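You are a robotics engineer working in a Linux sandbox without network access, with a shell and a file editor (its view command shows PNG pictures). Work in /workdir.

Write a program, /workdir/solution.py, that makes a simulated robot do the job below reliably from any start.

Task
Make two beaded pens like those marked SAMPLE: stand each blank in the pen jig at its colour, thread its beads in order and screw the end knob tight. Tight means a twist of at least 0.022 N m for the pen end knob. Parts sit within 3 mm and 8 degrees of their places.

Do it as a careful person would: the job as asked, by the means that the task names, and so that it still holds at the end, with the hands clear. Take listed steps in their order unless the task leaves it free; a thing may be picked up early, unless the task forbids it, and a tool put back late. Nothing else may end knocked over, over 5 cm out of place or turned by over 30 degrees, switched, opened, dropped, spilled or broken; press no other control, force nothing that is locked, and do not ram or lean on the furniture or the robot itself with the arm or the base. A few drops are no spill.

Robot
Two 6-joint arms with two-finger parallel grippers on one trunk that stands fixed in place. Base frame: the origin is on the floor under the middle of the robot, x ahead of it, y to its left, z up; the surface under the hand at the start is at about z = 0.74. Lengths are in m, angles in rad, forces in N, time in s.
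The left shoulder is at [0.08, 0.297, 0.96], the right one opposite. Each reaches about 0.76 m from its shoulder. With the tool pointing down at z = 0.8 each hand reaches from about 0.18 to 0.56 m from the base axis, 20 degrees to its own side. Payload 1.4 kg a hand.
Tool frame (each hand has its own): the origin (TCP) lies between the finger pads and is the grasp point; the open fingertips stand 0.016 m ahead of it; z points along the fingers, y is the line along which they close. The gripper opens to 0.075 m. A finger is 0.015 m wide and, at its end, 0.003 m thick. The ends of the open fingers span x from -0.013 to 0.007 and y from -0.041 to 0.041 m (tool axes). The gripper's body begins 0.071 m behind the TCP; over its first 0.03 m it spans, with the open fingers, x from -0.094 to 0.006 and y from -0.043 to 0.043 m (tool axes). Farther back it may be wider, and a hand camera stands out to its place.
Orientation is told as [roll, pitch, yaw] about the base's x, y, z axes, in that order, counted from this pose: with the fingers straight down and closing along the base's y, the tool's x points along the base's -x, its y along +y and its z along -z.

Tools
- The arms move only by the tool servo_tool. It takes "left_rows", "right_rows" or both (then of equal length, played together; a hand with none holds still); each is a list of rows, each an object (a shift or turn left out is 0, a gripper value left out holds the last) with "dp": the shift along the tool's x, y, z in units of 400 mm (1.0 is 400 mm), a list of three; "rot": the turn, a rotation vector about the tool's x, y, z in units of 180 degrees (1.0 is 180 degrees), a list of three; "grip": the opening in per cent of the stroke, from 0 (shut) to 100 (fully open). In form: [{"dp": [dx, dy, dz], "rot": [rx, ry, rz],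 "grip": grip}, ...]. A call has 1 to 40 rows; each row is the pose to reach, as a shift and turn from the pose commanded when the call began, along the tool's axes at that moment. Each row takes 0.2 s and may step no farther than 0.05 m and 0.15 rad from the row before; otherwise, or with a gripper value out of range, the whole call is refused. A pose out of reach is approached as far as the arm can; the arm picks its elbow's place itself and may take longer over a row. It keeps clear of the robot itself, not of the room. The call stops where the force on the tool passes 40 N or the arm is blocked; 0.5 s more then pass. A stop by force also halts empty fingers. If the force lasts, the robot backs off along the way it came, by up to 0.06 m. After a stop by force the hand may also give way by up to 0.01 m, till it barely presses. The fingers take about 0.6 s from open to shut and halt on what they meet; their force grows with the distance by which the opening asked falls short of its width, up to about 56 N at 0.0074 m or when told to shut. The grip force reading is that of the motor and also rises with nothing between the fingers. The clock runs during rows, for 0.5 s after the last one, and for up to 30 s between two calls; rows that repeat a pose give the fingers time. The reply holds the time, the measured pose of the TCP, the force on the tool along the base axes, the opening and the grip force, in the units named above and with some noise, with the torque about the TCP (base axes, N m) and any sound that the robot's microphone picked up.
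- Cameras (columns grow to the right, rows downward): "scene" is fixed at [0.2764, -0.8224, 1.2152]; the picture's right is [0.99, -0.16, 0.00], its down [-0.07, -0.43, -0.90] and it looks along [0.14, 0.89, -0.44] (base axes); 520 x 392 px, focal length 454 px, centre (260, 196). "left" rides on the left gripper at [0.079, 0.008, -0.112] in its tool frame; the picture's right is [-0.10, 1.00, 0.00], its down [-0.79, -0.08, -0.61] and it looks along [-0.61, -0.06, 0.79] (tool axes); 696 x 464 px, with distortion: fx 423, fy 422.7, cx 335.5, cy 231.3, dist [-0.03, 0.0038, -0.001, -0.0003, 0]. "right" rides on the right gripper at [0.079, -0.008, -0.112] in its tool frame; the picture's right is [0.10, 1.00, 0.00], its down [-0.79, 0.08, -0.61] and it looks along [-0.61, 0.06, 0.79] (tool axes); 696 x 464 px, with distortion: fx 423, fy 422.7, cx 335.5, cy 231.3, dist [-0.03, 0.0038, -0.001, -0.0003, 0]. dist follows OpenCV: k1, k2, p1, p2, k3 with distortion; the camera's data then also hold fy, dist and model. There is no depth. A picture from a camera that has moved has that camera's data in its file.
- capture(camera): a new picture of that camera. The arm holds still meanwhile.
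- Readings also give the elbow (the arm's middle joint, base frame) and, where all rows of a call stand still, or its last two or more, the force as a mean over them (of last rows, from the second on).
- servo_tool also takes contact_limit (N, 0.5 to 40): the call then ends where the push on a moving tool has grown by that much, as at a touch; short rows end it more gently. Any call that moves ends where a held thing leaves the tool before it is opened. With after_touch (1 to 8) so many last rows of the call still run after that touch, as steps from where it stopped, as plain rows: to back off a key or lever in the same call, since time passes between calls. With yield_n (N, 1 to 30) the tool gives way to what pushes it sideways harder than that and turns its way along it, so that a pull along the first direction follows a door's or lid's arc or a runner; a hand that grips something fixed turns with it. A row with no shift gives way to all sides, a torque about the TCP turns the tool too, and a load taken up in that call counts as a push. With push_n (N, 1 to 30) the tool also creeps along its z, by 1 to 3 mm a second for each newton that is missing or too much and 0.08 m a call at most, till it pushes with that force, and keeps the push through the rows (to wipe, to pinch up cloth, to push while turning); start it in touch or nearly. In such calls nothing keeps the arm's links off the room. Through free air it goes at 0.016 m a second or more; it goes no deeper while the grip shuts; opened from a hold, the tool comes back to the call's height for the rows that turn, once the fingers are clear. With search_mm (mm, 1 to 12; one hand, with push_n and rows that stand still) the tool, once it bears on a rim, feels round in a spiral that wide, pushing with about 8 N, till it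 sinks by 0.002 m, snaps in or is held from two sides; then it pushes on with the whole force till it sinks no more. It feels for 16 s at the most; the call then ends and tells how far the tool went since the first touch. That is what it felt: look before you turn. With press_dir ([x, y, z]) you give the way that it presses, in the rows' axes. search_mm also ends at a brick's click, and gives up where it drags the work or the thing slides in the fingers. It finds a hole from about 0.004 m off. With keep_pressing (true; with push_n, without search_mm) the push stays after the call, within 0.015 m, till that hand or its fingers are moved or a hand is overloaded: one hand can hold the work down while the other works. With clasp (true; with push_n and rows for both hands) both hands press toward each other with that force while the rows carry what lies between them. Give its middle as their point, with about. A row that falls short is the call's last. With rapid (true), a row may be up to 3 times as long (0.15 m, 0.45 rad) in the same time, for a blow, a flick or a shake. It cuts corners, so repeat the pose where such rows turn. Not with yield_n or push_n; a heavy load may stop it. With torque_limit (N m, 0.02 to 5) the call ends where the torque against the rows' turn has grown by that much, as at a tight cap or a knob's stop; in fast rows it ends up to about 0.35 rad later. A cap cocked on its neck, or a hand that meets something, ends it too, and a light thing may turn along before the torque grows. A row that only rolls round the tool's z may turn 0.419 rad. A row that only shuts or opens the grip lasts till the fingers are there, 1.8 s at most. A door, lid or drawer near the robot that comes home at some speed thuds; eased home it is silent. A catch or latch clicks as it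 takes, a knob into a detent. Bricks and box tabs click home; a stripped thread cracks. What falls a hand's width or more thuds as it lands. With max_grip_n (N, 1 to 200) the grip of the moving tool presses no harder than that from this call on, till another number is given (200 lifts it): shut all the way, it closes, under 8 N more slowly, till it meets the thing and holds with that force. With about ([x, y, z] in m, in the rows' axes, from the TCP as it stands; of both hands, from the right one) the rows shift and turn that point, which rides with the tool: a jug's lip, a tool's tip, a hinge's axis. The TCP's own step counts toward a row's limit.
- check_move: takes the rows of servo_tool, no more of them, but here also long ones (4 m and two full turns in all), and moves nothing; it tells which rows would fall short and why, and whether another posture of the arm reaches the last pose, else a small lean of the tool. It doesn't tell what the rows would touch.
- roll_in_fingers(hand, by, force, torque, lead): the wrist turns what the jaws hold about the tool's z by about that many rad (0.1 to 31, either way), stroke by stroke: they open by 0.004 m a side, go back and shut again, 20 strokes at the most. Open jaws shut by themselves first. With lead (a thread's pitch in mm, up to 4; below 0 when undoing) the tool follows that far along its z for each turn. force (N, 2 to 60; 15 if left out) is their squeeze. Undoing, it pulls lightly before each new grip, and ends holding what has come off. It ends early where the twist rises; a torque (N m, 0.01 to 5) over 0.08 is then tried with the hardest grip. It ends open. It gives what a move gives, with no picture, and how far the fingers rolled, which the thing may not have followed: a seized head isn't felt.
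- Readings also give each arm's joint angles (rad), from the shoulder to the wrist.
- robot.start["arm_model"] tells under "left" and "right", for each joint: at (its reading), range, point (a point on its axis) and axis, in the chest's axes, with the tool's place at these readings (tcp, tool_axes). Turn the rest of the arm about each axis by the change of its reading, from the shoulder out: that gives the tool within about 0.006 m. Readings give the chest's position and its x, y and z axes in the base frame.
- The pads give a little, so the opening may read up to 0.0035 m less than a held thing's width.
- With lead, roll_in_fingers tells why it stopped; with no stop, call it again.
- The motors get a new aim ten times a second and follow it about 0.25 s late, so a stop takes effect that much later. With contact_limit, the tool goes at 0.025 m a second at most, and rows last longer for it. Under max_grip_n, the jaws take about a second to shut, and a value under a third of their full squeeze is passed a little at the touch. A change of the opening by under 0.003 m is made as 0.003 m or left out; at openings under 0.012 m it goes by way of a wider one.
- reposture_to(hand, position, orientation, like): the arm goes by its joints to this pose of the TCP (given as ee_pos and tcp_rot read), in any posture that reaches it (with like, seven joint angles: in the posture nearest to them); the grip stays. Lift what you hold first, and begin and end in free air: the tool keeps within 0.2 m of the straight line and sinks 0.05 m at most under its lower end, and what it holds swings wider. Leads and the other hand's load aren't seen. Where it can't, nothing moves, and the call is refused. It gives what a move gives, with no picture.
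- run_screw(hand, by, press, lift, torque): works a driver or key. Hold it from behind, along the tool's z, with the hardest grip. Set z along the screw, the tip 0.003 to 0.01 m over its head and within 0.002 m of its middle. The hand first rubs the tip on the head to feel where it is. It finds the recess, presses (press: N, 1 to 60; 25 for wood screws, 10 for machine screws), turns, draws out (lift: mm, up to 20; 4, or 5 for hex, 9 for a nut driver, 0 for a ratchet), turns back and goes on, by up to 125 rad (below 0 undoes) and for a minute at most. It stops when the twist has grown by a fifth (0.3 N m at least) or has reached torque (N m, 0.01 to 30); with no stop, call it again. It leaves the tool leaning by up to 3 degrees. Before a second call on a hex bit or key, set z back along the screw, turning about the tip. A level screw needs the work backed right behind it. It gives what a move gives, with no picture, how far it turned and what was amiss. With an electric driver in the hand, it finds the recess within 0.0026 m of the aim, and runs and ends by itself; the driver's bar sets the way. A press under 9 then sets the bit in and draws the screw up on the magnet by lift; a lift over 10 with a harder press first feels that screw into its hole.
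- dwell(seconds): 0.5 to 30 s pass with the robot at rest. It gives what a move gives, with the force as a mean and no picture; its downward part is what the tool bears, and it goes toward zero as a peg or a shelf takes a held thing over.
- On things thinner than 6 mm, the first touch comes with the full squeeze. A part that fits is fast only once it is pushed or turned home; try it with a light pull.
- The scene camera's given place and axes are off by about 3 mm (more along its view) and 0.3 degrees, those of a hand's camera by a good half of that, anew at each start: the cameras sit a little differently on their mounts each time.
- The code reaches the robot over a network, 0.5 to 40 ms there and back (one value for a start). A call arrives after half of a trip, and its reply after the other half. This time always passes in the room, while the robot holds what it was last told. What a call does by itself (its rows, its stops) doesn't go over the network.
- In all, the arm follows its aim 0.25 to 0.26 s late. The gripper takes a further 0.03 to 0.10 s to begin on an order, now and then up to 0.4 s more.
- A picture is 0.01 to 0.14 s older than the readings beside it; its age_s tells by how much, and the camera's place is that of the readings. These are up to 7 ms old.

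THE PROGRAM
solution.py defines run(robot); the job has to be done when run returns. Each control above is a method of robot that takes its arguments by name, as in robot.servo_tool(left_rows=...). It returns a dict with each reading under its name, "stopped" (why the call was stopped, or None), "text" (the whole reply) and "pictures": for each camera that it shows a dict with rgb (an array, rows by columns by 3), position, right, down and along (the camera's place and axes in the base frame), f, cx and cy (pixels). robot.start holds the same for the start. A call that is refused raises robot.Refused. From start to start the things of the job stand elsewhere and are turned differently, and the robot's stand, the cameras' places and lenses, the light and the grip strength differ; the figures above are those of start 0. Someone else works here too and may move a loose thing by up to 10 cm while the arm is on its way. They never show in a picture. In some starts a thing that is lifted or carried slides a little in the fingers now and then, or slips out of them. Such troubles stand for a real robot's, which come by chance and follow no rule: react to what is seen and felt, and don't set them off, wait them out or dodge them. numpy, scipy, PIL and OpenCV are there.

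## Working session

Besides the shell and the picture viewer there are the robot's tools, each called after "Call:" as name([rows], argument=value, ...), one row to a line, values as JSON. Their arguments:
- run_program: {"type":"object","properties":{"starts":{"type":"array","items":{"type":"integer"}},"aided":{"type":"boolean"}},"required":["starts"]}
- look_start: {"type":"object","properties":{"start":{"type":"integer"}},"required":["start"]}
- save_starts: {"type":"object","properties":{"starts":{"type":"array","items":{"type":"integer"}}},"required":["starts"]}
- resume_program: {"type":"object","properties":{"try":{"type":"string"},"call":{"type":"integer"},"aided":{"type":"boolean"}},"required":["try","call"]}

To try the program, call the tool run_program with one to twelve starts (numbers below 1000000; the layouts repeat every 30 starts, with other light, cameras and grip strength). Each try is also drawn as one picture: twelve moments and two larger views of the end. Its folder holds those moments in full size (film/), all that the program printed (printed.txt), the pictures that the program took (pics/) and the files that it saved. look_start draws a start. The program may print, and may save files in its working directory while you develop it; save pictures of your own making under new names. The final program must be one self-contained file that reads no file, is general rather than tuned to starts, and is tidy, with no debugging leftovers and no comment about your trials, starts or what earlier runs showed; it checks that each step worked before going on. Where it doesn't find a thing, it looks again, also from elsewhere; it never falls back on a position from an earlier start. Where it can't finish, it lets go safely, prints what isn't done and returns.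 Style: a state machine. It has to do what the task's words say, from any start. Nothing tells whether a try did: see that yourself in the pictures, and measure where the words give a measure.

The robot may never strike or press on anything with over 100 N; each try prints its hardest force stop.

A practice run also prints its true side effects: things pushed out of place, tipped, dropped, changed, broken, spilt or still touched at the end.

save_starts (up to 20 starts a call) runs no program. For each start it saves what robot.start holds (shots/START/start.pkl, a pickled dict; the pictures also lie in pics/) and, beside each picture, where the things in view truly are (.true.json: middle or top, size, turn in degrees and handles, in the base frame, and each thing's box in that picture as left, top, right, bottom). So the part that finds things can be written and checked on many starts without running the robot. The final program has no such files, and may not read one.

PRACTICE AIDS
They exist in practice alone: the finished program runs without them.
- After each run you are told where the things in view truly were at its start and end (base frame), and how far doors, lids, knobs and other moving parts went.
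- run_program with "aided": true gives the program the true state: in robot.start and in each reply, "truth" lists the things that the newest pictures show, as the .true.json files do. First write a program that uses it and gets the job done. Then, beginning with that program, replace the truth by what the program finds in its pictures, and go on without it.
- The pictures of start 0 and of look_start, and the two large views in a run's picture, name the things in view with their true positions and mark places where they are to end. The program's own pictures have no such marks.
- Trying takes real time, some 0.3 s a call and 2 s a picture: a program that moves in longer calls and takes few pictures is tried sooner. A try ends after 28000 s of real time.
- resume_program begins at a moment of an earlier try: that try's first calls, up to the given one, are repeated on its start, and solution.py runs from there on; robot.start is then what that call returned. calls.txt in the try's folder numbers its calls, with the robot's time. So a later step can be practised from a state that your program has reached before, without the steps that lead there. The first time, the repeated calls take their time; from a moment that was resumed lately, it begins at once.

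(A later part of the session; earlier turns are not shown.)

```bash
cd /workdir; cat src/50_parts* src/60_scene*
```

```text
# ---------------------------------------------------------------- parts and their outlines

@dataclass(frozen=True)
class Colour:
    """A range of hue (degrees), saturation and brightness (the table has 100)."""
    hue: float
    spread: float
    pale: float
    vivid: float = 2.0
    dark: float = 22.0
    bright: float = 999.0

    def likeness(self, hsv):
        off = abs((hsv[..., 0] - self.hue + 180) % 360 - 180)
        terms = [(self.spread - off) / (0.4 * self.spread), (hsv[..., 1] - self.pale) / (0.03 + 0.25 * abs(self.pale)),
                 (self.vivid - hsv[..., 1]) / 0.06, (hsv[..., 2] - self.dark) / (1 + 0.25 * self.dark),
                 (self.bright - hsv[..., 2]) / (0.3 * self.bright)]
        return np.clip(terms, 0, 1).prod(0, dtype=np.float32)


def lathe(*profile):
    """Points of a solid of revolution from pairs of radius and height in mm."""
    turns = np.arange(18) * 20 * DEG
    return np.array([(r * math.cos(a), r * math.sin(a), z) for r, z in profile for a in turns]) * [1.008 * MM, 1.008 * MM, MM]


def block(size, bevel):
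    corners = np.array(list(itertools.product((-0.5, 0.5), repeat=3)))
    return np.vstack([corners * (np.array(size) - 2 * bevel * (1 - face)) for face in np.eye(3)]) * MM


@dataclass(eq=False)
class Kind:
    """A sort of part: its colour and the points whose hull is its shape, with z along its bore."""
    name: str
    colour: Colour
    points: np.ndarray
    bores: tuple = (-1, 1)      # the ends at which a hole shows
    square: bool = False        # it has to be gripped by opposite faces
    cut: tuple = ()             # the ends at which the shape merely leaves off

    @property
    def size(self):
        return np.ptp(self.points, axis=0)

    @property
    def height(self):
        return self.size[2]

    @property
    def radius(self):
        return norm(self.points[:, :2]).max()


BALL = lathe(*[(math.sqrt(81 - z * z), z) for z in (-8, -6.2, -3.4, 0, 3.4, 6.2, 8)])
CUBE = block((15, 15, 15), 0.7)
PINK, TEAL = Colour(345, 22, 0.2), Colour(178, 30, 0.2)
WOOD, BRASS = Colour(30, 14, 0.28), Colour(44, 22, 0.18)
GOLD = Kind('gold spacer', Colour(42, 13, 0.42), lathe((6.6, -4), (8, -2.6), (8, 2.6), (6.6, 4)))
KNOB = Kind('end knob', Colour(0, 999, -1, 0.17, 106), bores=(-1,),
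            points=lathe((6.7, -7.75), (7, -7.2), (7, 0.8), (6.3, 3.8), (4.6, 6.1), (2.2, 7.4), (0, 7.75)))
BEADS = [GOLD,
         Kind('cream ball', Colour(48, 34, 0.055, 0.34, 65), BALL),
         Kind('pink ball', Colour(340, 19, 0.2, 0.68), BALL),
         Kind('green ball', Colour(116, 36, 0.2), BALL),
         Kind('blue ball', Colour(218, 24, 0.3), BALL),
         Kind('red book', Colour(0, 14, 0.48), block((18, 12, 22), 0.3), square=True),
         Kind('purple cube', Colour(270, 26, 0.26), CUBE, square=True),
         Kind('orange cube', Colour(24, 12, 0.5), CUBE, square=True),
         Kind('yellow daisy', Colour(52, 13, 0.35), lathe((9, -5), (10.1, -3.8), (10.1, 3.8), (9, 5))),
         Kind('white barrel', Colour(0, 999, -1, 0.12, 120),
              lathe((5, -10.5), (6.6, -6.5), (7.4, -2.2), (7.4, 2.2), (6.6, 6.5), (5, 10.5)))]
# A blank's origin is the middle of its barrel.
BLANK_FOOT, BLANK_COLLAR, BLANK_TIP = -0.049, 0.039, 0.115
BLANKS = {name: Kind(f'{name} blank', colour, lathe((6, -35), (6, 35)), bores=())
          for name, colour in (('pink', PINK), ('teal', TEAL))}
RINGS = {name: Kind(f'{name} ring', kind.colour, lathe((14, 0)), bores=()) for name, kind in BLANKS.items()}
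HOLDER = Kind('blank holder', WOOD, block((120, 60, 40), 0), bores=())
BOARD = Kind('bead board', WOOD, block((180, 95, 12), 0), bores=())


def to_hsv(rgb):
    return cv2.cvtColor(np.ascontiguousarray(rgb, np.float32), cv2.COLOR_RGB2HSV)


def blur(image, sigma):
    return cv2.GaussianBlur(image, (0, 0), sigma)


def slopes(image):
    return [cv2.Sobel(image, cv2.CV_32F, *order, scale=0.125) for order in ((1, 0), (0, 1))]


class Patch:
    """The piece of a picture around a point, seen head-on, as evidence for one kind of part."""
    RAYS = np.stack([np.cos(np.arange(48) * 7.5 * DEG), np.sin(np.arange(48) * 7.5 * DEG)], 1).astype(np.float32)
    SIDES = RAYS[np.arange(48) % 3 != 2] @ rot_z(3.75 * DEG)[:2, :2].astype(np.float32)

    def __init__(self, view, point, kind, hidden, margin=0.012):
        ahead = unit(point - view.camera.p)
        right = unit(np.cross(ahead, UP + 0.001))
        self.kind = kind
        self.frame = Pose(view.camera.p, np.array([right, np.cross(ahead, right), ahead]).T)
        self.step = max(0.3 * MM, 0.7 / view.scale(point), norm(kind.points).max() / 110)
        self.zoom = norm(point - view.camera.p) / self.step
        self.half = int((norm(kind.points).max() + margin) / self.step)
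        grid = (np.moveaxis(np.mgrid[:2 * self.half + 1, :2 * self.half + 1][::-1], 0, -1) - self.half) * self.step
        pixels = view.project(point + grid @ self.frame.R[:, :2].T)
        self.rgb = sample(view.balanced(), pixels)
        clear = np.float32(view.inside(pixels, 1) & (sample(np.float32(hidden), pixels) < 0.01))
        inner = blur(cv2.erode(clear, np.ones((3, 3))), 1.0) ** 2
        usual = np.median(self.rgb.max(2)[clear > 0]) if clear.any() else 100
        likeness = kind.colour.likeness(to_hsv(blur(self.rgb, 0.7) * (100 / np.clip(usual, 40, 125))))
        shade = np.log(blur(self.rgb, 1.0) + 12)
        light = shade.mean(2, keepdims=True)
        across, down = slopes(np.dstack([light, 1.5 * (shade - light)]))
        xx, yy, xy = (across * across).sum(2), (down * down).sum(2), (across * down).sum(2)
        peak = cv2.dilate(xx + yy, np.ones((5, 5))) + 0.012 ** 2
        self.edges = np.dstack([(xx - yy) / peak, 2 * xy / peak, *(3.6 * s for s in slopes(blur(likeness, 1.3)))]) * inner[..., None]
        self.area = np.dstack([blur(likeness * clear, 1.5), clear, light])

    def pixels(self, local):
        return (local[..., :2] / local[..., 2:] * self.zoom + self.half).astype(np.float32)

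    def outline(self, centres, axes):
        """For each pose: the middle in the patch, and points and normals around the outline."""
        middle = self.pixels(centres)[:, None]
        corners = self.pixels(centres[:, None] + self.kind.points @ axes.transpose(0, 2, 1)) - middle
        rim = np.take_along_axis(corners, (corners @ self.RAYS.T).argmax(1)[..., None], 1)
        chords = np.roll(rim, -1, 1) - rim
        lengths = norm(chords).astype(float) + 1e-4
        walked = np.cumsum(lengths / lengths.sum(1, keepdims=True))
        wanted = (np.arange(len(rim) * 40) + 0.5) / 40
        k = np.searchsorted(walked, wanted)
        left = (walked[k] - wanted) * np.repeat(lengths.sum(1), 40)
        along = unit(chords.reshape(-1, 2)[k])
        points = (rim + chords).reshape(-1, 2)[k] - left[:, None] * along
        return middle, points.reshape(-1, 40, 2), (along[:, ::-1] * [1, -1]).reshape(-1, 40, 2)

    def colouring(self, positions, rotations):
        """How much more the inside of the outline has the part's colour than what lies beside it."""
        middle, rim, normal = self.outline(self.frame.local(positions), self.frame.R.T @ rotations)
        inside = np.mean([sample(self.area, middle + share * rim)[..., 0] for share in (0.3, 0.6, 0.85)], (0, 2))
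        return inside - 0.5 * sample(self.area, middle + rim + 1.8 * MM / self.step * normal)[..., 0].mean(1)

    def match(self, positions, rotations):
        """How well the part in each of these poses explains the patch, and how much of its outline is in view."""
        centres, axes = self.frame.local(positions), self.frame.R.T @ rotations
        middle, rim, normal = self.outline(centres, axes)
        bore = axes[:, :, 2]
        counts = np.ones(rim.shape[:2])
        for end in self.kind.cut:
            counts *= end * (normal * unit(bore[:, None, :2])).sum(2) < 0.3
        nx, ny = normal[..., 0], normal[..., 1]
        edges = sample(self.edges, middle + rim)
        contour = (nx * nx - ny * ny) * edges[..., 0] + 2 * nx * ny * edges[..., 1] - 0.6 * (nx * edges[..., 2] + ny * edges[..., 3])
        inside, outside = sample(self.area, middle + 0.65 * rim), sample(self.area, middle + rim + 1.8 * MM / self.step * normal)
        score = ((contour + 0.6 * (inside[..., 0] - outside[..., 0])) * counts).sum(1) / counts.sum(1)
        for end in self.kind.bores:
            mouth = centres + end * self.kind.height / 2 * bore
            facing = np.clip((-end * (bore * unit(mouth)).sum(1) - 0.2) / 0.35, 0, 1)
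            ring = self.RAYS[::6] @ axes[:, :, :2].transpose(0, 2, 1)
            hole, land = (sample(self.area, self.pixels(mouth[:, None] + r * ring)) for r in (1.1 * MM, 3.6 * MM))
            dark = np.tanh((land[..., 2] - hole[..., 2].mean(1, keepdims=True)) / 0.25) * land[..., 1] * hole[..., 1]
            score += 0.5 * facing * (np.sort(dark, 1)[:, :6].mean(1) - 0.25 * hole[..., 1].mean(1))
        return score, (sample(self.area, middle + rim)[..., 1] * counts).sum(1) / counts.sum(1)


@dataclass
class Fit:
    pose: Pose
    score: float        # the match, less the doubt about the pose
    quality: float      # the match of what is in view
    seen: float         # the share of the outline that is in view


def fit_pose(patches, guesses, spread, turn=(0, 0, 0), doubt=None, rounds=9, keep=4):
    """Climb from the best guesses to the pose that the patches show.

    spread maps unit noise to a shift, turn scales the noise about the part's own axes, and
    doubt(positions, rotations) is taken off the match."""
    random = np.random.default_rng(0)

    def judge(positions, rotations):
        score, seen = np.mean([patch.match(positions, rotations) for patch in patches], 0)
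        return score - (doubt(positions, rotations) if doubt else 0), score, seen

    positions, rotations = np.array([g.p for g in guesses]), np.array([g.R for g in guesses])
    best = np.argsort(-judge(positions, rotations)[0])[:keep]
    positions, rotations = positions[best], rotations[best]
    brood = 120 // len(best)
    for size in np.geomspace(1, 0.07, rounds):
        noise = random.normal(size=(len(best), brood, 6)) * size
        noise[:, 0] = 0
        noise[:, 1::3, 3:] = 0
        positions = (positions[:, None] + noise[..., :3] @ np.transpose(spread)).reshape(-1, 3)
        rotations = np.repeat(rotations, brood, 0) @ Rotation.from_rotvec(noise[..., 3:].reshape(-1, 3) * turn).as_matrix()
        worth, score, seen = judge(positions, rotations)
        best = worth.reshape(-1, brood).argmax(1) + brood * np.arange(len(best))
        positions, rotations = positions[best], rotations[best]
    k = worth[best].argmax()
    return Fit(Pose(positions[k], rotations[k]), worth[best[k]], score[best[k]] / max(seen[best[k]], 0.35), seen[best[k]])

# ---------------------------------------------------------------- what stands on the table

JIG_TOP, SAMPLE_TOP, HOLDER_TOP = TABLE + 0.05, TABLE + 0.045, TABLE + 0.04
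FELT, RIM = TABLE + 0.008, TABLE + 0.012
STANDING = TABLE + 0.055        # the height of a standing blank's origin
STACK = 0.07                    # the beads of one pen
CELL = 2 * MM
GRID = np.moveaxis(np.mgrid[0.17:0.8:CELL, -0.62:0.5:CELL], 0, -1)
ANY_WAY = Rotation.random(700, random_state=0).as_matrix()


@dataclass(eq=False)
class Part:
    kind: Kind
    pose: Pose
    quality: float = 0.0

    @property
    def axis(self):
        return self.pose.R[:, 2]

    @property
    def solids(self):
        body = Solid.around(self.pose.apply(self.kind.points))
        if self.kind in BLANKS.values():
            return [body, Solid.around(self.pose.apply(lathe((1.5, BLANK_FOOT / MM), (1.5, BLANK_TIP / MM))))]
        if not self.kind.square and abs(self.axis[2]) > 0.99:
            return [Solid(body.x, body.y, body.low, body.high, self.kind.radius)]
        return [body]


def mosaic(views, z, solids=()):
    """The median of what the pictures show at one height, as hue, saturation and brightness on the grid."""
    points = np.dstack([GRID, np.full(GRID.shape[:2], z)])
    layers = []
    for view in views:
        colour = view.table_colour()
        exposure = 1 if colour is None else 100 / np.mean(colour * view.gain)
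        image = view.balanced() * np.float32(exposure)
        image[view.cover(5) | view.mask([solid.corners for solid in solids], 2)] = np.nan
        pixels, sight = view.project(points), points - view.camera.p
        layers.append(sample(image, pixels))
        layers[-1][~view.inside(pixels) | (norm(sight) > 0.52) | (unit(sight)[..., 2] > -0.45)
                   | (sight @ view.camera.R[:, 2] < 0.05)] = np.nan
    layers = np.sort(layers, 0)
    count = np.isfinite(layers).sum(0, keepdims=True)
    return to_hsv(np.nan_to_num(np.take_along_axis(layers, count // 2, 0)[0]))


def peaks(response, count, least):
    """The grid places of the highest local maxima."""
    tops = np.argwhere((response == cv2.dilate(response, np.ones((7, 7)))) & (response > least))
    return [GRID[tuple(top)] for top in sorted(tops, key=lambda top: -response[tuple(top)])[:count]]


def cell_at(place):
    return tuple(np.clip(np.round((place[:2] - GRID[0, 0]) / CELL).astype(int), 0, np.array(GRID.shape[:2]) - 1))


def footprint(solids, grow):
    mask = np.zeros(GRID.shape[:2], np.uint8)
    for solid in solids:
        corners = (dataclasses.replace(solid, radius=solid.radius + grow).corners[:, :2] - GRID[0, 0]) / CELL
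        cv2.fillConvexPoly(mask, cv2.convexHull(np.int32(np.round(corners[:, ::-1]))), 1)
    return mask > 0


def patches_of(kind, point, views, solids=(), most=5, margin=0.012):
    """Evidence from the nearest pictures in which the point is in plain view."""
    patches = []
    for view in sorted(views, key=lambda view: norm(view.camera.p - point)):
        pixel = view.project(point)
        if view.camera.local(point)[2] > 0.05 and view.inside(pixel, 8) and len(patches) < most:
            hidden = view.cover(2) | view.mask([s.corners for s in solids if s.may_hide(point, view.camera.p)], 2)
            if not hidden[int(pixel[1]), int(pixel[0])]:
                patches.append(Patch(view, point, kind, hidden, margin))
    return patches


def stub(blank):
    """What shows of a standing blank's barrel, about the blank's own origin."""
    return Kind(blank.name, blank.colour, lathe((6, 0), (6, 35)), bores=(), cut=(-1,))


def scatter(point, reach, step, turns=(0,)):
    offsets = np.arange(-reach, reach + step / 2, step)
    return [Pose(point + [dx, dy, 0], rot_z(turn)) for dx in offsets for dy in offsets for turn in turns]


def fit_upright(kind, point, views, solids=(), reach=0.006, turns=(0,)):
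    """Fit an upright thing whose height is known."""
    patches = patches_of(kind, point, views, solids, margin=reach + 0.008)
    if not patches:
        return Fit(Pose(point, np.eye(3)), 0.0, 0.0, 0.0)
    return fit_pose(patches, scatter(point, reach, reach / 3, turns), np.diag([reach / 3, reach / 3, MM]),
                    (0, 0, 0.06 * (len(turns) > 1)), lambda p, R: 0.02 * ((p[:, 2] - point[2]) / MM) ** 2)


class Scene:
    """The jig, the samples, the loose things and how far each pen has got."""

    def __init__(self):
        self.holes = {}         # the mouth of each colour's hole in the jig
        self.samples = {}       # the origin of each colour's sample pen
        self.fixtures = []
        self.holder = []
        self.boards = []
        self.clutter = []
        self.parts = []
        self.pens = {}          # the height of what is threaded on each blank in the jig

    def pen_solids(self, name):
        x, y, _ = self.holes[name]
        collar = STANDING + BLANK_COLLAR
        solids = [Solid(x, y, TABLE, collar, 0.008), Solid(x, y, TABLE, STANDING + BLANK_TIP, 0.004)]
        return solids + [Solid(x, y, collar, collar + self.pens[name], 0.013)] * (self.pens[name] > 0)

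    def tall_solids(self, without=None):
        return (self.fixtures + self.holder + [s for name in self.pens if name != without for s in self.pen_solids(name)]
                + [s for part in self.parts if part.kind in BLANKS.values() and part is not without for s in part.solids])

    def space(self, without=None):
        """Everything that the arms have to keep clear of, but for one part or the pen of one colour."""
        solids = self.tall_solids(without) + self.clutter
        solids += [s for part in self.parts if part.kind not in BLANKS.values() and part is not without for s in part.solids]
        for board in self.boards:
            solids.append(dataclasses.replace(board, high=FELT))
            for sign in (-1, 1):
                end, side = board.frame.apply(sign * (board.halves - 2 * MM) * np.eye(3)[:2])
                solids += [Solid(*end[:2], TABLE, RIM, 0, 4 * MM, board.width, board.yaw),
                           Solid(*side[:2], TABLE, RIM, 0, board.length, 4 * MM, board.yaw)]
        return Space(solids)

    def supports(self, point):
        """The heights on which a thing at this place may rest."""
        for board in self.boards:
            inside = (board.halves - abs(board.frame.local(point)))[:2].min()
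            if inside > -0.008:
                return np.array([FELT] if inside > 0.014 else [TABLE, FELT, RIM])
        return np.array([TABLE])

    def find_fixtures(self, views):
        """The jig and the block of samples each bear a pink and a teal ring, the one on wood, the other on white."""
        top = mosaic(views, (JIG_TOP + SAMPLE_TOP) / 2)
        distance = norm(np.moveaxis(np.mgrid[-10:11, -10:11], 0, -1)) * CELL
        ring, land = abs(distance - 0.0105) < 0.003, distance > 0.016
        template = np.float32(ring / ring.sum() - 0.5 * land / land.sum())
        pinks, teals = (peaks(cv2.filter2D(kind.colour.likeness(top), -1, template), 8, 0.12) for kind in RINGS.values())
        pairs = [(a, b) for a in pinks for b in teals if abs(norm(a - b) - 0.07) < 0.012]
        wood, white = (blur(colour.likeness(top), 3) for colour in (WOOD, Colour(0, 999, -1, 0.2, 130)))
        jig = next((pair for pair in pairs if wood[cell_at(np.mean(pair, 0))] > 0.5), None)
        samples = next((pair for pair in pairs if white[cell_at(np.mean(pair, 0))] > 0.3), None)
        if jig is None or samples is None:
            raise Setback('the jig or the samples are not in view')
        rings = [fit_upright(kind, np.r_[place, JIG_TOP], views) for kind, place in zip(RINGS.values(), jig)]
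        pens = [fit_upright(stub(kind), np.r_[place, STANDING], views, reach=0.012)
                for kind, place in zip(BLANKS.values(), samples)]
        if min(fit.quality for fit in rings + pens) < 0.5:
            raise Setback('the jig or the samples are not seen clearly')
        self.holes = {name: np.r_[fit.pose.p[:2], JIG_TOP] for name, fit in zip(BLANKS, rings)}
        self.samples = {name: fit.pose.p for name, fit in zip(BLANKS, pens)}
        self.fixtures = [Solid(x, y, TABLE, TABLE + 0.185, 0.012) for x, y, _ in self.samples.values()]
        for (a, b), high in ((self.holes.values(), JIG_TOP), (self.samples.values(), SAMPLE_TOP)):
            x, y, _ = (a + b) / 2
            self.fixtures += [Solid(x, y, TABLE, high, 0, 0.13, 0.06, heading(a - b)),
                              Solid(x, y, TABLE, TABLE + 0.003, 0, 0.17, 0.02, heading(a - b))]

    def read_sample(self, name, views):
        """The row of beads that best explains a sample pen, from its collar up."""
        collar = self.samples[name] + BLANK_COLLAR * UP
        levels = np.arange(round(STACK / MM))
        worth = {}
        for kind in BEADS:
            patches = patches_of(kind, collar + STACK / 2 * UP, views, most=4, margin=0.036)
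            if not patches:
                raise Setback(f'the {name} sample is not in view')
            centres = collar + (levels * MM + kind.height / 2)[:, None] * UP
            turns = np.arange(0, 180, 15) * DEG if kind.square else [0]
            worth[kind] = np.max([np.mean([patch.colouring(centres, np.tile(rot_z(turn), (len(levels), 1, 1)))
                                           for patch in patches], 0) for turn in turns], 0)
        best = {0: (0.0, [])}
        for level_, kind in itertools.product(levels, BEADS):
            if level_ in best:
                height = round(kind.height / MM)
                total = best[level_][0] + worth[kind][level_] * height - 1
                if total > best.get(level_ + height, (-math.inf,))[0]:
                    best[level_ + height] = (total, best[level_][1] + [kind])
        total, beads = best[len(levels)]
        return beads, total / len(levels)

    def find_loose(self, views):
        """Make the list of loose things anew."""
        self.holder, self.boards, self.clutter, self.parts = [], [], [], []
        self.find_holder(views)
        low = mosaic(views, RIM, self.tall_solids())
        self.find_boards(WOOD.likeness(low), views)
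        seen = low[..., 2] > 0
        usual = cv2.medianBlur(np.uint8(np.where(seen, low[..., 2], 100).clip(0, 255)), 21)
        evened = low * np.dstack([np.ones(usual.shape + (2,)), 100 / np.clip(usual, 50, 125)])
        found = []
        for kind in BEADS + [KNOB]:
            likeness = kind.colour.likeness(evened)
            for place in peaks(blur(likeness, 2) - blur(likeness, 5), 9 if kind in (GOLD, KNOB) else 4, 0.05):
                found.append(self.locate(kind, np.r_[place, self.supports(np.r_[place, 0])[0] + kind.height / 2], views))
        for part in sorted(filter(None, found), key=lambda part: -part.quality):
            if all(norm(part.pose.p - other.pose.p) > 0.012 for other in self.parts):
                self.parts.append(part)
        known = footprint(self.tall_solids() + self.boards + [s for part in self.parts for s in part.solids], 0.008)
        odd = seen & ~known & ((low[..., 1] > 0.25) | (abs(low[..., 2] - 105) > 60))
        odd = cv2.morphologyEx(cv2.morphologyEx(np.uint8(odd), cv2.MORPH_CLOSE, np.ones((3, 3))), cv2.MORPH_OPEN, np.ones((4, 4)))
        labels, count = ndimage.label(odd)
        for label in range(1, count + 1):
            solid = Solid.around(np.c_[GRID[labels == label], np.full((labels == label).sum(), TABLE)])
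            solid.high += 0.026 if min(solid.length, solid.width) < 0.045 else 0.15
            self.clutter.append(solid)

    def find_holder(self, views):
        wood = WOOD.likeness(mosaic(views, HOLDER_TOP)) * ~footprint(self.fixtures, 0.008)
        for place in peaks(blur(wood, 10), 1, 0.45):
            holder = fit_upright(HOLDER, np.r_[place, HOLDER_TOP - HOLDER.height / 2], views, self.tall_solids(),
                                 0.021, np.arange(0, 180, 9) * DEG).pose
            self.holder = [Solid(*holder.p[:2], TABLE, HOLDER_TOP, 0, *HOLDER.size[:2], heading(holder.R[:, 0]))]
            for kind in (kind for name, kind in BLANKS.items() if name not in self.pens):
                fits = [fit_upright(stub(kind), np.r_[holder.apply([x, 0, 0])[:2], STANDING - MM], views, reach=0.009)
                        for x in (-0.03, 0.03)]
                best = max(fits, key=lambda fit: fit.quality)
                if best.quality > 0.7:
                    self.parts.append(Part(kind, best.pose, best.quality))

    def find_boards(self, wood, views):
        offsets = np.moveaxis(np.mgrid[-56:57, -56:57], 0, -1) * CELL
        turns = np.arange(0, 180, 2) * DEG
        responses = []
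        for turn in turns:
            inside = (BOARD.size[:2] / 2 - abs(offsets @ rot_z(turn)[:2, :2])).min(-1)
            rim, felt = abs(inside - 2 * MM) < 3 * MM, inside > 8 * MM
            responses.append(cv2.filter2D(wood, -1, np.float32(rim / rim.sum() - felt / felt.sum()), borderType=cv2.BORDER_CONSTANT))
        for place in peaks(np.max(responses, 0), 6, 0.33):
            if all(norm(place - [board.x, board.y]) > 0.09 for board in self.boards):
                turn = turns[np.argmax([response[cell_at(place)] for response in responses])]
                pose = fit_upright(BOARD, np.r_[place, RIM - BOARD.height / 2], views, self.tall_solids(), 0.003,
                                   (turn - DEG, turn + DEG)).pose
                self.boards.append(Solid(*pose.p[:2], TABLE, RIM, 0, *BOARD.size[:2], heading(pose.R[:, 0])))

    def locate(self, kind, point, views):
        """The part of this kind that rests near a point, however it lies; None if the pictures show none."""
        patches = patches_of(kind, point, views, self.tall_solids())
        if not patches:
            return None
        supports = self.supports(point)

        def doubt(positions, rotations):
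            lowest = positions[:, 2] + (rotations[:, 2] @ kind.points.T).min(1)
            return 0.012 * (abs(lowest[:, None] - supports).min(1) / MM) ** 2

        def resting(place, R):
            return [Pose(np.r_[place[:2], support - (kind.points @ R[2]).min()], R) for support in supports]

        turns = np.arange(0, 180, 15) * DEG if kind.square else (0,)
        guesses = [pose for guess in scatter(point, 0.005, 0.0025, turns) for pose in resting(guess.p, guess.R)]
        best = fit_pose(patches, guesses, 1.5 * MM * np.eye(3), (0, 0, 0.12 * kind.square), doubt)
        if best.quality < 0.25:
            return None
        guesses = [pose for R in ANY_WAY[::len(supports)] for pose in resting(best.pose.p, R)]
        tilted = fit_pose(patches, guesses, 1.5 * MM * np.eye(3), (0.15, 0.15, 0.15 * kind.square), doubt, 12, 8)
        upright = tilted.pose.R[2, 2] if len(kind.bores) == 1 else abs(tilted.pose.R[2, 2])
        if tilted.score > best.score + 0.06 and upright < math.cos(12 * DEG):
            best = tilted
        return Part(kind, best.pose, best.quality) if best.quality > (0.45 if kind is KNOB else 0.7) else None
```

```bash
cd /workdir; cat dev/tscene.py dev/data.py dev/xp.py dev/build.sh; cat runs/011_start1/solution.py | tail -60
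```

```text
import sys;sys.path.insert(0,'/workdir/dev')
from data import *
import time
def draw(sc,low):
    im=np.uint8(np.clip(cv2.cvtColor(low,cv2.COLOR_HSV2RGB)*1.2,0,255));im=cv2.resize(im,None,fx=2,fy=2)
    def S(ss,col):
        for s in ss:
            c=(s.corners[:,:2]-GRID[0,0])/CELL*2+.5;cv2.polylines(im,[cv2.convexHull(np.int32(np.round(c[:,::-1])))],True,col,1)
    S(sc.fixtures+sc.holder+sc.boards,(0,255,255));S(sc.clutter,(255,0,0));S([s for p in sc.parts for s in p.solids],(0,255,0))
    return im[::-1,::-1]
def check(sc,truth):
    out=[];used=set()
    for t in truth:
        k=kind_of(t['name']) or next((b for n,b in BLANKS.items() if n+' pen' in t['name']),None);c=np.array(t['centre'])
        if 'board' in t['name']:
            d=min([norm(np.array([b.x,b.y])-c[:2]) for b in sc.boards],default=1)
            if d>.0025:out.append(f'BOARD {d*1e3:.0f}')
        if not k:continue
        if 'blank' in t['name']:c=c-.033*UP
        ps=[p for p in sc.parts if p.kind is k and norm(p.pose.p-c)<.01]
        if not ps: out.append(f'MISSING {k.name} {c}');continue
        p=ps[0];used.add(id(p));tilt=angle_between(p.axis,UP)/DEG;T=t['tilt']
        if k is not KNOB:tilt=min(tilt,180-tilt);T=min(T,180-T)
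        if norm(p.pose.p-c)>.003 or max(T,tilt)>3 or p.quality<(.55 if k is KNOB else 1):out.append(f'{k.name} e={(p.pose.p-c)*1e3} tilt {tilt:.0f}/{T} q{p.quality:.2f}')
    out+=[f'EXTRA {p.kind.name} {p.pose.p} q{p.quality:.2f}' for p in sc.parts if id(p) not in used]
    return out
if __name__=='__main__':
  ims=[]
  for f in surveys():
    if len(sys.argv)>1 and str(num(f)) not in sys.argv[1:]:continue
    hands,views,truth=load(f);sc=Scene();t0=time.time()
    try: sc.find_fixtures(views)
    except Setback as e: print(num(f),e);continue
    t1=time.time();rec=[sc.read_sample(n,views) for n in BLANKS];t2=time.time();sc.find_loose(views);t3=time.time()
    print(num(f),'t %.1f %.1f %.1f'%(t1-t0,t2-t1,t3-t2),'hole gap %.1f %.1f'%(norm(sc.holes['pink']-sc.holes['teal'])*1e3,norm(sc.samples['pink']-sc.samples['teal'])*1e3),[(''.join(k.name[0] for k in b),round(float(q),2)) for b,q in rec],len(sc.boards),check(sc,truth))
    ims.append(draw(sc,mosaic(views,RIM,sc.tall_solids())))
  sheet(ims,2,'tmp/a.png',.7)
import sys,pickle,glob,os;sys.path.insert(0,'/workdir/dev')
from pens import *
np.set_printoptions(precision=2,suppress=True,linewidth=200)
def surveys():
    return sorted(glob.glob('/workdir/runs/01[01]_start*/survey.pkl'),key=lambda f:int(f.split('start')[1].split('/')[0]))
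def load(f,cache=True):
    c=f.replace('survey.pkl','calib.pkl')
    views,truth=pickle.load(open(f,'rb'))
    hands=[Hand(n,np.array([0,0,.96])) for n in('left','right')]
    if cache and os.path.exists(c):
        for h,(m,o,t) in zip(hands,pickle.load(open(c,'rb'))): h.mount,h.offsets,h.shift=m,o,t
    else:
        for h in hands: fit_mount(h,[v for v in views if v.name==h.name])
        for v in views:v.place(hands)
        fit_offsets(hands,views);pickle.dump([(h.mount,h.offsets,h.shift) for h in hands],open(c,'wb'))
    for v in views:v.place(hands)
    for h in hands: fit_gain(h,[v for v in views if v.name==h.name])
    for v in views:v.place(hands);v.bal=v.balanced()
    return hands,views,truth
def num(f): return int(f.split('start')[1].split('/')[0])
def sheet(ims,cols,out,sc=1):
    ims=[cv2.resize(i,None,fx=sc,fy=sc,interpolation=cv2.INTER_AREA if sc<1 else cv2.INTER_CUBIC) if sc!=1 else i for i in ims]
    ims=[np.dstack([i]*3) if i.ndim==2 else i for i in ims]
    H=max(i.shape[0] for i in ims);W=max(i.shape[1] for i in ims)
    ims=[cv2.copyMakeBorder(np.uint8(np.clip(i,0,255)),0,H-i.shape[0]+1,0,W-i.shape[1]+1,0) for i in ims]
    while len(ims)%cols: ims.append(ims[0]*0)
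    cv2.imwrite(out,np.vstack([np.hstack(ims[i:i+cols]) for i in range(0,len(ims),cols)])[...,::-1])
def crop(v,c,mm=.022,n=110,im=None):
    p=v.project(np.array(c));s=v.scale(np.array(c))*mm
    g=np.stack(np.meshgrid(np.linspace(1,-1,n),np.linspace(1,-1,n)),-1)*s+p
    return cv2.remap(v.bal*1.15 if im is None else im,g.astype(np.float32),None,cv2.INTER_CUBIC)

def kind_of(name):
    return KNOB if 'knob' in name else next((k for k in BEADS if k.name in name),None)
def overlay(patch,pose,n=160):
    im=cv2.resize(np.uint8(np.clip(patch.rgb*1.2*(.6+.4*patch.area[...,1:2]),0,255)),(n,n),interpolation=cv2.INTER_CUBIC);s=n/patch.rgb.shape[0]
    c=patch.frame.local(pose.p[None]);A=(patch.frame.R.T@pose.R)[None];m,r,_=patch.outline(c,A)
    for p in (m+r)[0]:
        x,y=np.int32((p+.5)*s)
        if 0<=x<n and 0<=y<n: im[y,x]=(0,255,0)
    for e in patch.kind.bores:
        mo=c+e*patch.kind.height/2*A[:,:,2]
        if -e*A[0,:,2]@unit(mo[0])>0: cv2.drawMarker(im,tuple(np.int32((patch.pixels(mo)[0]+.5)*s).tolist()),(0,255,255),cv2.MARKER_CROSS,4)
    return im
import sys,pickle,os;sys.path.insert(0,'/workdir/dev')
from data import *
def setup(robot,calib,state=None):
    rig=Rig(robot)
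    for h,(m,o,t) in zip(rig.hands,pickle.load(open(calib,'rb'))): h.mount,h.offsets,h.shift=m,o,t
    if state:
        for h,(q,l) in zip(rig.hands,pickle.load(open(state,'rb'))): h.told=q;h.load=l
    return rig
def save(rig): pickle.dump([(h.told,h.load) for h in rig.hands],open('state.pkl','wb'))
def solids0():
    S=[Solid(.497,-.04,.74,.79,0,.06,.13),Solid(.647,-.21,.74,.785,0,.06,.13),Solid(.647,-.175,.74,.922,.012),Solid(.647,-.245,.74,.922,.012),
       Solid(.617,.176,.74,.78,0,.12,.055,-69*DEG),Solid(.405,.174,.74,.771,0,.18,.095,-85*DEG),Solid(.48,-.25,.74,.765,0,.18,.095,-90*DEG)]
    return S
def pen(x,y): return [Solid(x,y,.74,.835,.007),Solid(x,y,.74,.92,.002)]
def watch(rig,h,target,space,near=None,dist=.16,elev=(15,25,35),prefer=None):
    """pose of h so that its camera looks at target"""
    o=rig.other(h);theirs=o.spheres(o.told if near is None else near,o.gap);best=None
    for az in np.arange(-180,180,10)*DEG:
        for el in elev:
          for off in(0.1,.25):
            d=np.array([np.cos(az)*np.cos(el*DEG),np.sin(az)*np.cos(el*DEG),-np.sin(el*DEG)])
            R=attitude(az,(90-37.7-el)*DEG+off);P=Pose(target-d*dist-R@h.mount.p,R);q=h.joints_for(P,.08)
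            if q is None:continue
            S=h.spheres(q,.075);c=min(space.clearance(S),separation(S,theirs)-.01)
            if c<.012:continue
            sc=abs(np.sin(az-prefer))+min(c,.03)*5-el*.005
            if best is None or sc>best[0]:best=(sc,q,az/DEG,el,c)
    print('watch',None if best is None else best[2:]);return None if best is None else best[1]
VIEWS=[]
def snap(rig,h,tag):
    r=rig.robot.capture(camera=h.name);v=View(r['pictures'][h.name],h.name,rig.hands);v.tag=tag;v.truth=r.get('truth');VIEWS.append(v)
    cv2.imwrite(f'{len(VIEWS):02d}_{tag}.png',v.rgb[::-1,::-1,::-1]);pickle.dump(VIEWS,open('views.pkl','wb'));return v
def tr(v,name):
    return [(t['centre'],t['tilt'],t['yaw'],t['foot_top_z']) for t in v.truth if name in t['name']]
def st(rig,h,tag=''):
    r=rig.reply;print(tag,'pos',h.pose.p*1000,'err',(h.pose.p-h.aim.p)*1000,'F',r[h.name+'_contact_force'],'T',r[h.name+'_wrist_torque'],'gap',h.gap,r[h.name+'_grip_force'],r['stopped'] or '',r.get('sound') or '')
def where(v,name,near):
    c=[t for t in v.truth if name in t['name']]
    return min(c,key=lambda t:norm(np.array(t['centre'])-near)) if c else None
def pick(rig,h,c,yaw,pitch,width,space,local=(0.001,0,.009),force=15):
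    A=attitude(yaw*DEG,pitch*DEG);G=Pose(np.array(c)-A@local,A);gap=width+.014
    print('clear',Space().clearance(h.spheres(h.joints_for(G),gap)))
    rig.travel(h,h.joints_for(G.shifted(.045*UP)),space,gap);snap(rig,h,'above')
    rig.glide(h,G.shifted(.012*UP),step=.005);e=h.pose.p-h.aim.p;snap(rig,h,'near');st(rig,h,'near')
    rig.glide(h,G.shifted(-e),step=.003);st(rig,h,'at');print(' miss',(h.pose.p-G.p)*1000);snap(rig,h,'at')
    rig.grip(h,0,max_grip_n=force);st(rig,h,'grip')
    rig.glide(h,G.shifted(.05*UP));v=snap(rig,h,'lifted');return v
def thread(rig,h,name,hh,tip,yaw,pitch,space,off=(0,0),depth=.03,local=(0.001,0,.009),release=True):
    o=rig.other(h);A=attitude(yaw*DEG,pitch*DEG);goal=tip+(hh+.004)*UP+np.r_[off,0];P=Pose(goal-A@local,A)
    rig.travel(h,h.joints_for(P.shifted(.025*UP)),space)
    q=next(rig.viewpoints(o,tip,space,lambda d,r:abs(np.sin(heading(d)-yaw*DEG-np.sign(wrap(heading(d)-yaw*DEG))*.35))-2*r,(.2,.23,.26,.32),np.radians([5,15,28]),h.joints_for(P)))
    rig.travel(o,q,space)
    for k in range(5):
        rig.glide(h,P.shifted(.015*UP),P.shifted(.015*UP),P,step=.008);v=snap(rig,h,'own');w=snap(rig,o,'side');t=where(v,name,goal) or where(w,name,goal)
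        e=np.array(t['centre'])-goal;print('off',e*1000,t['tilt'],h.pose.local(t['centre'])*1000)
        if norm(e[:2])<.0008:break
        P=P.shifted(-e*.8)
    rig.glide(h,P.shifted(-.012*UP),step=.002,contact_limit=5);st(rig,h,'in');v=snap(rig,h,'own');w=snap(rig,o,'side');print(tr(w,name),tr(w,'pink pen'))
    if not release: return P
    rig.glide(h,P.shifted(-depth*UP),step=.004,contact_limit=5);st(rig,h,'deep');w=snap(rig,o,'side');print(tr(w,name),tr(w,'pink pen'))
    rig.grip(h,h.gap+.014);w=snap(rig,o,'side');print(tr(w,name),tr(w,'pink pen'))
    rig.glide(h,h.aim.shifted(-.04*unit(level(A[:,2]))+.01*UP))
def capture_test(rig,h,name,hh,tip,yaw,pitch,space,offs,local=(0.001,0,.009)):
    A=attitude(yaw*DEG,pitch*DEG);goal=tip+(hh+.004)*UP;fw=unit(level(A[:,2]));lf=np.cross(UP,fw)
    rig.travel(h,h.joints_for(Pose(goal-A@local+.025*UP,A)),space);corr=np.zeros(3)
    for a,b in offs:
        v=snap(rig,h,'own');t=where(v,name,goal);loc=h.pose.local(t['centre']);want=goal+(a*fw+b*lf)*MM;P=Pose(want-A@loc,A)
        for k in range(4):
            rig.glide(h,P.shifted(corr+.016*UP),P.shifted(corr+.016*UP),step=.02);rig.glide(h,P.shifted(corr),step=.004)
            e=h.pose.apply(loc)-want;corr-=.8*e
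            if norm(e[:2])<.0005:break
        v=snap(rig,h,'hover');t=where(v,name,goal);e0=h.pose.apply(loc)-goal
        top=h.aim;tr_=[]
        for d in(.006,.012,.018):
            s=rig.glide(h,top.shifted(-d*UP),step=.002);e=h.pose.apply(loc)-goal;tr_.append(np.round([e@fw*1e3,e@lf*1e3,e[2]*1e3+4,rig.reply[h.name+'_contact_force'][2]],1).tolist())
        v=snap(rig,h,'down');t=where(v,name,goal);b_=where(v,'pink pen',goal)
        print((a,b),'hover',np.round([e0@fw*1e3,e0@lf*1e3],1),tr_,'bead',t['centre'],t['tilt'],'blank',b_ and (b_['centre'],b_['tilt']),s or '')
        rig.glide(h,top.shifted(.016*UP),step=.005)
    return Pose(goal-A@loc+corr,A)
def pick(rig,h,c,yaw,pitch,width,space,local=(-0.001,0,.008),force=20):
    A=attitude(yaw*DEG,pitch*DEG);G=Pose(np.array(c)-A@local,A);gap=width+.014
    rig.travel(h,h.joints_for(G.shifted(.045*UP)),space,gap);snap(rig,h,'above')
    rig.settle(h,G.shifted(.022*UP),.001);snap(rig,h,'near');e=h.pose.p-h.aim.p
    rig.glide(h,G.shifted(-e),step=.008);print(' miss',(h.pose.p-G.p)*1000);snap(rig,h,'at')
    rig.grip(h,0,max_grip_n=force);st(rig,h,'grip')
    rig.glide(h,G.shifted(.05*UP));v=snap(rig,h,'lifted');return v
def put(rig,h,name,hh,tip,yaw,pitch,space,deep=.03,dip=.01):
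    A=attitude(yaw*DEG,pitch*DEG);goal=tip+(hh+.003)*UP;fw=unit(level(A[:,2]));lf=np.cross(UP,fw)
    rig.travel(h,h.joints_for(Pose(goal-A@[0,0,.009]+.025*UP,A)),space)
    for k in range(4):
        v=snap(rig,h,'own');t=where(v,name,goal);loc=h.pose.local(t['centre']);b=where(v,'pink pen',goal)
        if b: goal[:2]=tip[:2]+2*(np.array(b['centre'][:2])-tip[:2])*.7
        P=Pose(goal-A@loc,A);rig.settle(h,P,.0005);snap(rig,h,'hover');e0=h.pose.apply(loc)-goal
        rig.dip(h,dip);e=h.pose.apply(loc)-goal;v=snap(rig,h,'down');t=where(v,name,goal)
        print(name,'hover',np.array([e0@fw,e0@lf,e0[2]+.003])*1e3,'dip',np.array([e@fw,e@lf,e[2]+.003])*1e3,t['centre'],t['tilt'],tr(v,'pink pen'))
        if e[2]+.003<-.003 or not deep:break
        rig.glide(h,P.shifted(.016*UP))
    if deep:
        rig.glide(h,P.shifted(-deep*UP),step=.005);rig.grip(h,h.gap+.014);rig.glide(h,h.aim.shifted(-.04*fw+.01*UP))
    return P,loc
def tipof(v,hole):
    c=[t for t in v.truth if ('bead' in t['name'] or 'blank' in t['name']) and 'board' not in t['name'] and 'holder' not in t['name'] and norm(np.array(t['centre'][:2])-hole[:2])<.006 and t['centre'][2]<.9]
    w=np.array([(t['centre'][2]-.77)/(.91-.77) for t in c]);d=np.array([np.array(t['centre'][:2])-hole[:2] for t in c])
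    return np.r_[hole[:2]+(w@d)/(w@w),.91] if c else hole
def put(rig,h,name,hh,hole,yaw,pitch,space,deep=.03,dip=.011):
    A=attitude(yaw*DEG,pitch*DEG);goal=hole+(hh+.003)*UP;fw=unit(level(A[:,2]));lf=np.cross(UP,fw)
    rig.travel(h,h.joints_for(Pose(goal-A@[0,0,.009]+.025*UP,A)),space)
    for k in range(6):
        v=snap(rig,h,'own');t=where(v,name,goal);loc=h.pose.local(t['centre']);goal=tipof(v,hole)+(hh+.003)*UP
        P=Pose(goal-A@loc,A);rig.settle(h,P,.0005);snap(rig,h,'hover');e0=h.pose.apply(loc)-goal
        top=h.aim;rig.glide(h,top.shifted(-dip*UP),step=.002);e=h.pose.apply(loc)-goal;v=snap(rig,h,'down');t=where(v,name,goal);off=np.array(t['centre'])-tipof(v,hole)
        print(name,'hover',np.array([e0@fw,e0@lf,e0[2]+.003])*1e3,'down',np.array([e@fw,e@lf,e[2]+.003])*1e3,t['centre'],t['tilt'],'off',off*1e3,rig.reply[h.name+'_contact_force'])
        if off[2]-hh<(-.0015 if deep else -.0005) and norm(off[:2])<.003:break
        rig.glide(h,P.shifted(.016*UP))
    if deep:
        rig.glide(h,top.shifted(-deep*UP),step=.005);snap(rig,h,'deep');rig.grip(h,h.gap+.014);rig.glide(h,h.aim.shifted(-.04*fw+.01*UP))
    return P,loc
#!/bin/bash
cd /workdir; cat src/*.py > dev/pens.py
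import sys,time,os,pickle
sys.path.insert(0,'/workdir/dev')
from pens import *
np.set_printoptions(precision=2,suppress=True,linewidth=200)
def run(robot):
    rig=Rig(robot);views=[];truth={}
    def T(r):
        for t in r.get('truth',[]) if isinstance(r.get('truth',[]),list) else r['truth']['things']:
            truth[(t['name'],tuple(np.round(t['centre'],2)))]=t
    print(type(robot.start.get('truth')))
    T(robot.start)
    n=len(SURVEY)
    def pose(h,i):
        x,y,z,yaw,pitch,roll=SURVEY[i%n];return h.solve(Pose(np.array([x,y*h.side,z]),attitude(*np.radians([yaw*h.side,pitch,roll*h.side]))))
    rig.move_together({rig.left:pose(rig.left,0)})
    for i in range(n):
        s=rig.move_together({rig.left:pose(rig.left,i),rig.right:pose(rig.right,i+7)})
        if s:print(s)
        for h in rig.hands:
            r=robot.capture(camera=h.name);T(r);views.append(View(r['pictures'][h.name],h.name,rig.hands))
    pickle.dump((views,list(truth.values())),open('survey.pkl','wb'))
    for h in rig.hands: fit_mount(h,[v for v in views if v.name==h.name])
    print(fit_offsets(rig.hands,views),len(truth))
    for h in rig.hands:print(h.offsets/DEG)
```

```bash
cd /workdir; cat runs/018_start0/solution.py; echo ------; cat runs/019_start0/solution.py | tail -50; echo -----; cat runs/020_start0/solution.py | tail -40
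```

```text
import sys;sys.path.insert(0,'/workdir/dev')
from xp import *
def run(robot):
    rig=setup(robot,'/workdir/runs/010_start0/calib.pkl','/workdir/runs/015_start0/state.pkl');L,R=rig.hands
    space=Space(solids0()+pen(.606,.204)+pen(.497,-.005)+[Solid(.497,-.005,.8,.905,.011)]);tip=np.array([.497,-.005,.910])
    rig.travel(L,L.rest,space)
    pick(rig,R,(.435,-.091,.744),30,25,.016,space,local=(0.002,0,.0118));put(rig,R,'gold',.004,tip,34,25,space,deep=.018)
    rig.travel(R,R.rest,space)
    pick(rig,L,(.433,.034,.748),-35,30,.018,space);put(rig,L,'pink ball',.008,tip,-35,30,space,deep=.016)
    pick(rig,L,(.423,.244,.756),-8,35,.014,space,local=(0,0,.009));save(rig);print('holding knob');snap(rig,L,'mark');snap(rig,L,'mark')
    P,loc=put(rig,L,'knob',.008,tip,15,35,space,deep=0)
    def rep(tag):
        r=rig.reply;v=snap(rig,L,tag);k=where(v,'knob',tip);b=where(v,'pink pen',tip);p=where(v,'pink ball',tip)
        print(tag,'yaw %.1f'%(heading(L.pose.R[:,2])/DEG),'z %.1f'%(L.pose.apply(loc)[2]*1e3),'F',r['left_contact_force'],'gap',L.gap,'knob',k and(k['centre'],k['tilt'],k['yaw'],k['foot_top_z']),'blank',b and(b['tilt'],b['yaw']),'ball',p and p['yaw'],r['stopped'] or '',[l for l in r['text'].split('\n') if 'sound' in l or 'heard' in l])
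        return k
    k=rep('start');c=np.array([.497,-.005,.9145])
    def P(yaw,dz=0): A=attitude(yaw*DEG,35*DEG);return Pose(c+dz*UP-A@loc,A)
    def arc(a,b,dz=0,step=6): 
        n=int(abs(b-a)/step)+1;return rig.send({L:[L.joints_for(P(y,dz),0) for y in np.linspace(a,b,n+1)]})
    arc(15,-15,-.003);rep('turn');arc(-15,-50,-.003);rep('turn');arc(-50,-85,-.003);rep('turn')
    for s in range(4):
        rig.grip(L,.028);k=rep('open')
        if k['centre'][2]<.9:return
        arc(-85,15,.002);rep('back');rig.glide(L,P(15,-.002));rig.grip(L,0,max_grip_n=10);rep('shut');arc(15,-35,-.003);rep('half');arc(-35,-85,-.003);k=rep('turn')
    rig.grip(L,.028);k=rep('open')
    pickle.dump([(h.told,h.load) for h in rig.hands],open('state2.pkl','wb'))
------
import sys;sys.path.insert(0,'/workdir/dev')
from xp import *
def run(robot):
    rig=setup(robot,'/workdir/runs/010_start0/calib.pkl','/workdir/runs/018_start0/state2.pkl');L,R=rig.hands
    space=Space(solids0()+pen(.606,.204)+pen(.497,-.005)+[Solid(.497,-.005,.8,.905,.011)]);tip=np.array([.497,-.005,.910])
    loc=np.array([0,0,.009]);last=[None,0]
    def rep(tag):
        r=rig.reply;v=snap(rig,L,tag);k=where(v,'knob',tip);b=where(v,'pink pen',tip);p=where(v,'pink ball',tip)
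        if k and b:
            rel=k['yaw']-b['yaw']
            if last[0] is not None:last[1]+=(rel-last[0]+180)%360-180
            last[0]=rel
        print(tag,'z %.1f'%(L.pose.apply(loc)[2]*1e3),'F',r['left_contact_force'],'Tz',r['left_wrist_torque'][2],r['right_wrist_torque'][2],'gap',L.gap,r['left_grip_force'],'knob',k and(k['centre'],k['tilt'],k['yaw'],k['foot_top_z']),'blank',b and(b['tilt'],b['yaw'],b['foot_top_z'][0]),'ball',p and p['yaw'],'rel',last[1],r['stopped'] or '',[l for l in r['text'].split('\n') if 'sound' in l or 'heard' in l])
        return k
    k=rep('start')
    if k['centre'][2]<.914:return
    A=attitude(45*DEG,70*DEG);G=Pose(np.array([.497,-.005,.815])-A@[0,0,.007],A);fw=unit(level(A[:,2]))
    rig.travel(R,R.joints_for(G.shifted(-.04*fw)),space,.04);rig.glide(R,G,step=.005);st(rig,R,'hold');e=R.pose.p-G.p;rig.glide(R,G.shifted(-e));st(rig,R,'hold')
    rig.grip(R,0,max_grip_n=20);st(rig,R,'hold');snap(rig,R,'holder');k=rep('held')
    def P(yaw,dz=0): A=attitude(yaw*DEG,35*DEG);return Pose(c+dz*UP-A@loc,A)
    def arc(a,b,dz=0,step=7): 
        n=int(abs(b-a)/step)+1;return rig.send({L:[L.joints_for(P(y,dz),0) for y in np.linspace(a,b,n+1)]})
    same=0
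    for s in range(45):
        c=np.array(k['centre'])
        arc(-85,20,.004);rig.glide(L,P(20,-.001));rig.grip(L,0,max_grip_n=6);arc(20,-85,-.002);b=last[1];k=rep('turn');rig.grip(L,.026)
        same+=abs(last[1]-b)<30
        if same>=3:break
    rep('end');save(rig)
-----
import sys;sys.path.insert(0,'/workdir/dev')
from xp import *
def run(robot):
    rig=setup(robot,'/workdir/runs/010_start0/calib.pkl','/workdir/runs/019_start0/state.pkl');L,R=rig.hands
    tip=np.array([.497,-.005,.910])
    loc=np.array([0,0,.009]);last=[None,0]
    def rep(tag):
        r=rig.reply;v=snap(rig,L,tag);k=where(v,'knob',tip);b=where(v,'pink pen',tip);p=where(v,'pink ball',tip)
        if k and b:
            rel=k['yaw']-b['yaw']
            if last[0] is not None:last[1]+=(rel-last[0]+180)%360-180
            last[0]=rel
        print(tag,'yaw %.0f'%(heading(L.pose.R[:,2])/DEG),'z %.1f'%(L.pose.apply(loc)[2]*1e3),'F',r['left_contact_force'],'Tz',r['left_wrist_torque'][2],r['right_wrist_torque'][2],'gap',L.gap,r['left_grip_force'],'knob',k and(k['centre'],k['yaw']),'blank',b and b['yaw'],'ball',p and p['yaw'],'rel',last[1],r['stopped'] or '',[l for l in r['text'].split('\n') if 'sound' in l or 'heard' in l])
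        return k
    k=rep('start');c=np.array(k['centre'])
    def P(yaw,dz=0): A=attitude(yaw*DEG,35*DEG);return Pose(c+dz*UP-A@loc,A)
    def arc(a,b,dz=0,step=7,**o): 
        n=int(abs(b-a)/step)+1;return rig.send({L:[L.joints_for(P(y,dz),0) for y in np.linspace(a,b,n+1)]},**o)
    def stroke(tag,F,a=20,b=-85,**o):
        now=heading(L.aim.R[:,2])/DEG
        arc(now,a,.006);rig.glide(L,P(a,.001));rig.grip(L,0,max_grip_n=F);arc(a,b,.001,**o);rep(tag);rig.grip(L,.026)
    rig.glide(L,P(-85,.008))
    stroke('tight lim',8,torque_limit=.03);stroke('tight lim',8,torque_limit=.05)
    for i in range(4):stroke('undo',10,-85,20)
    for i in range(6):stroke('lim',8,torque_limit=.03)
    for F in(4,8,12,16,22,30,45):stroke('F%d'%F,F)
    save(rig)
```

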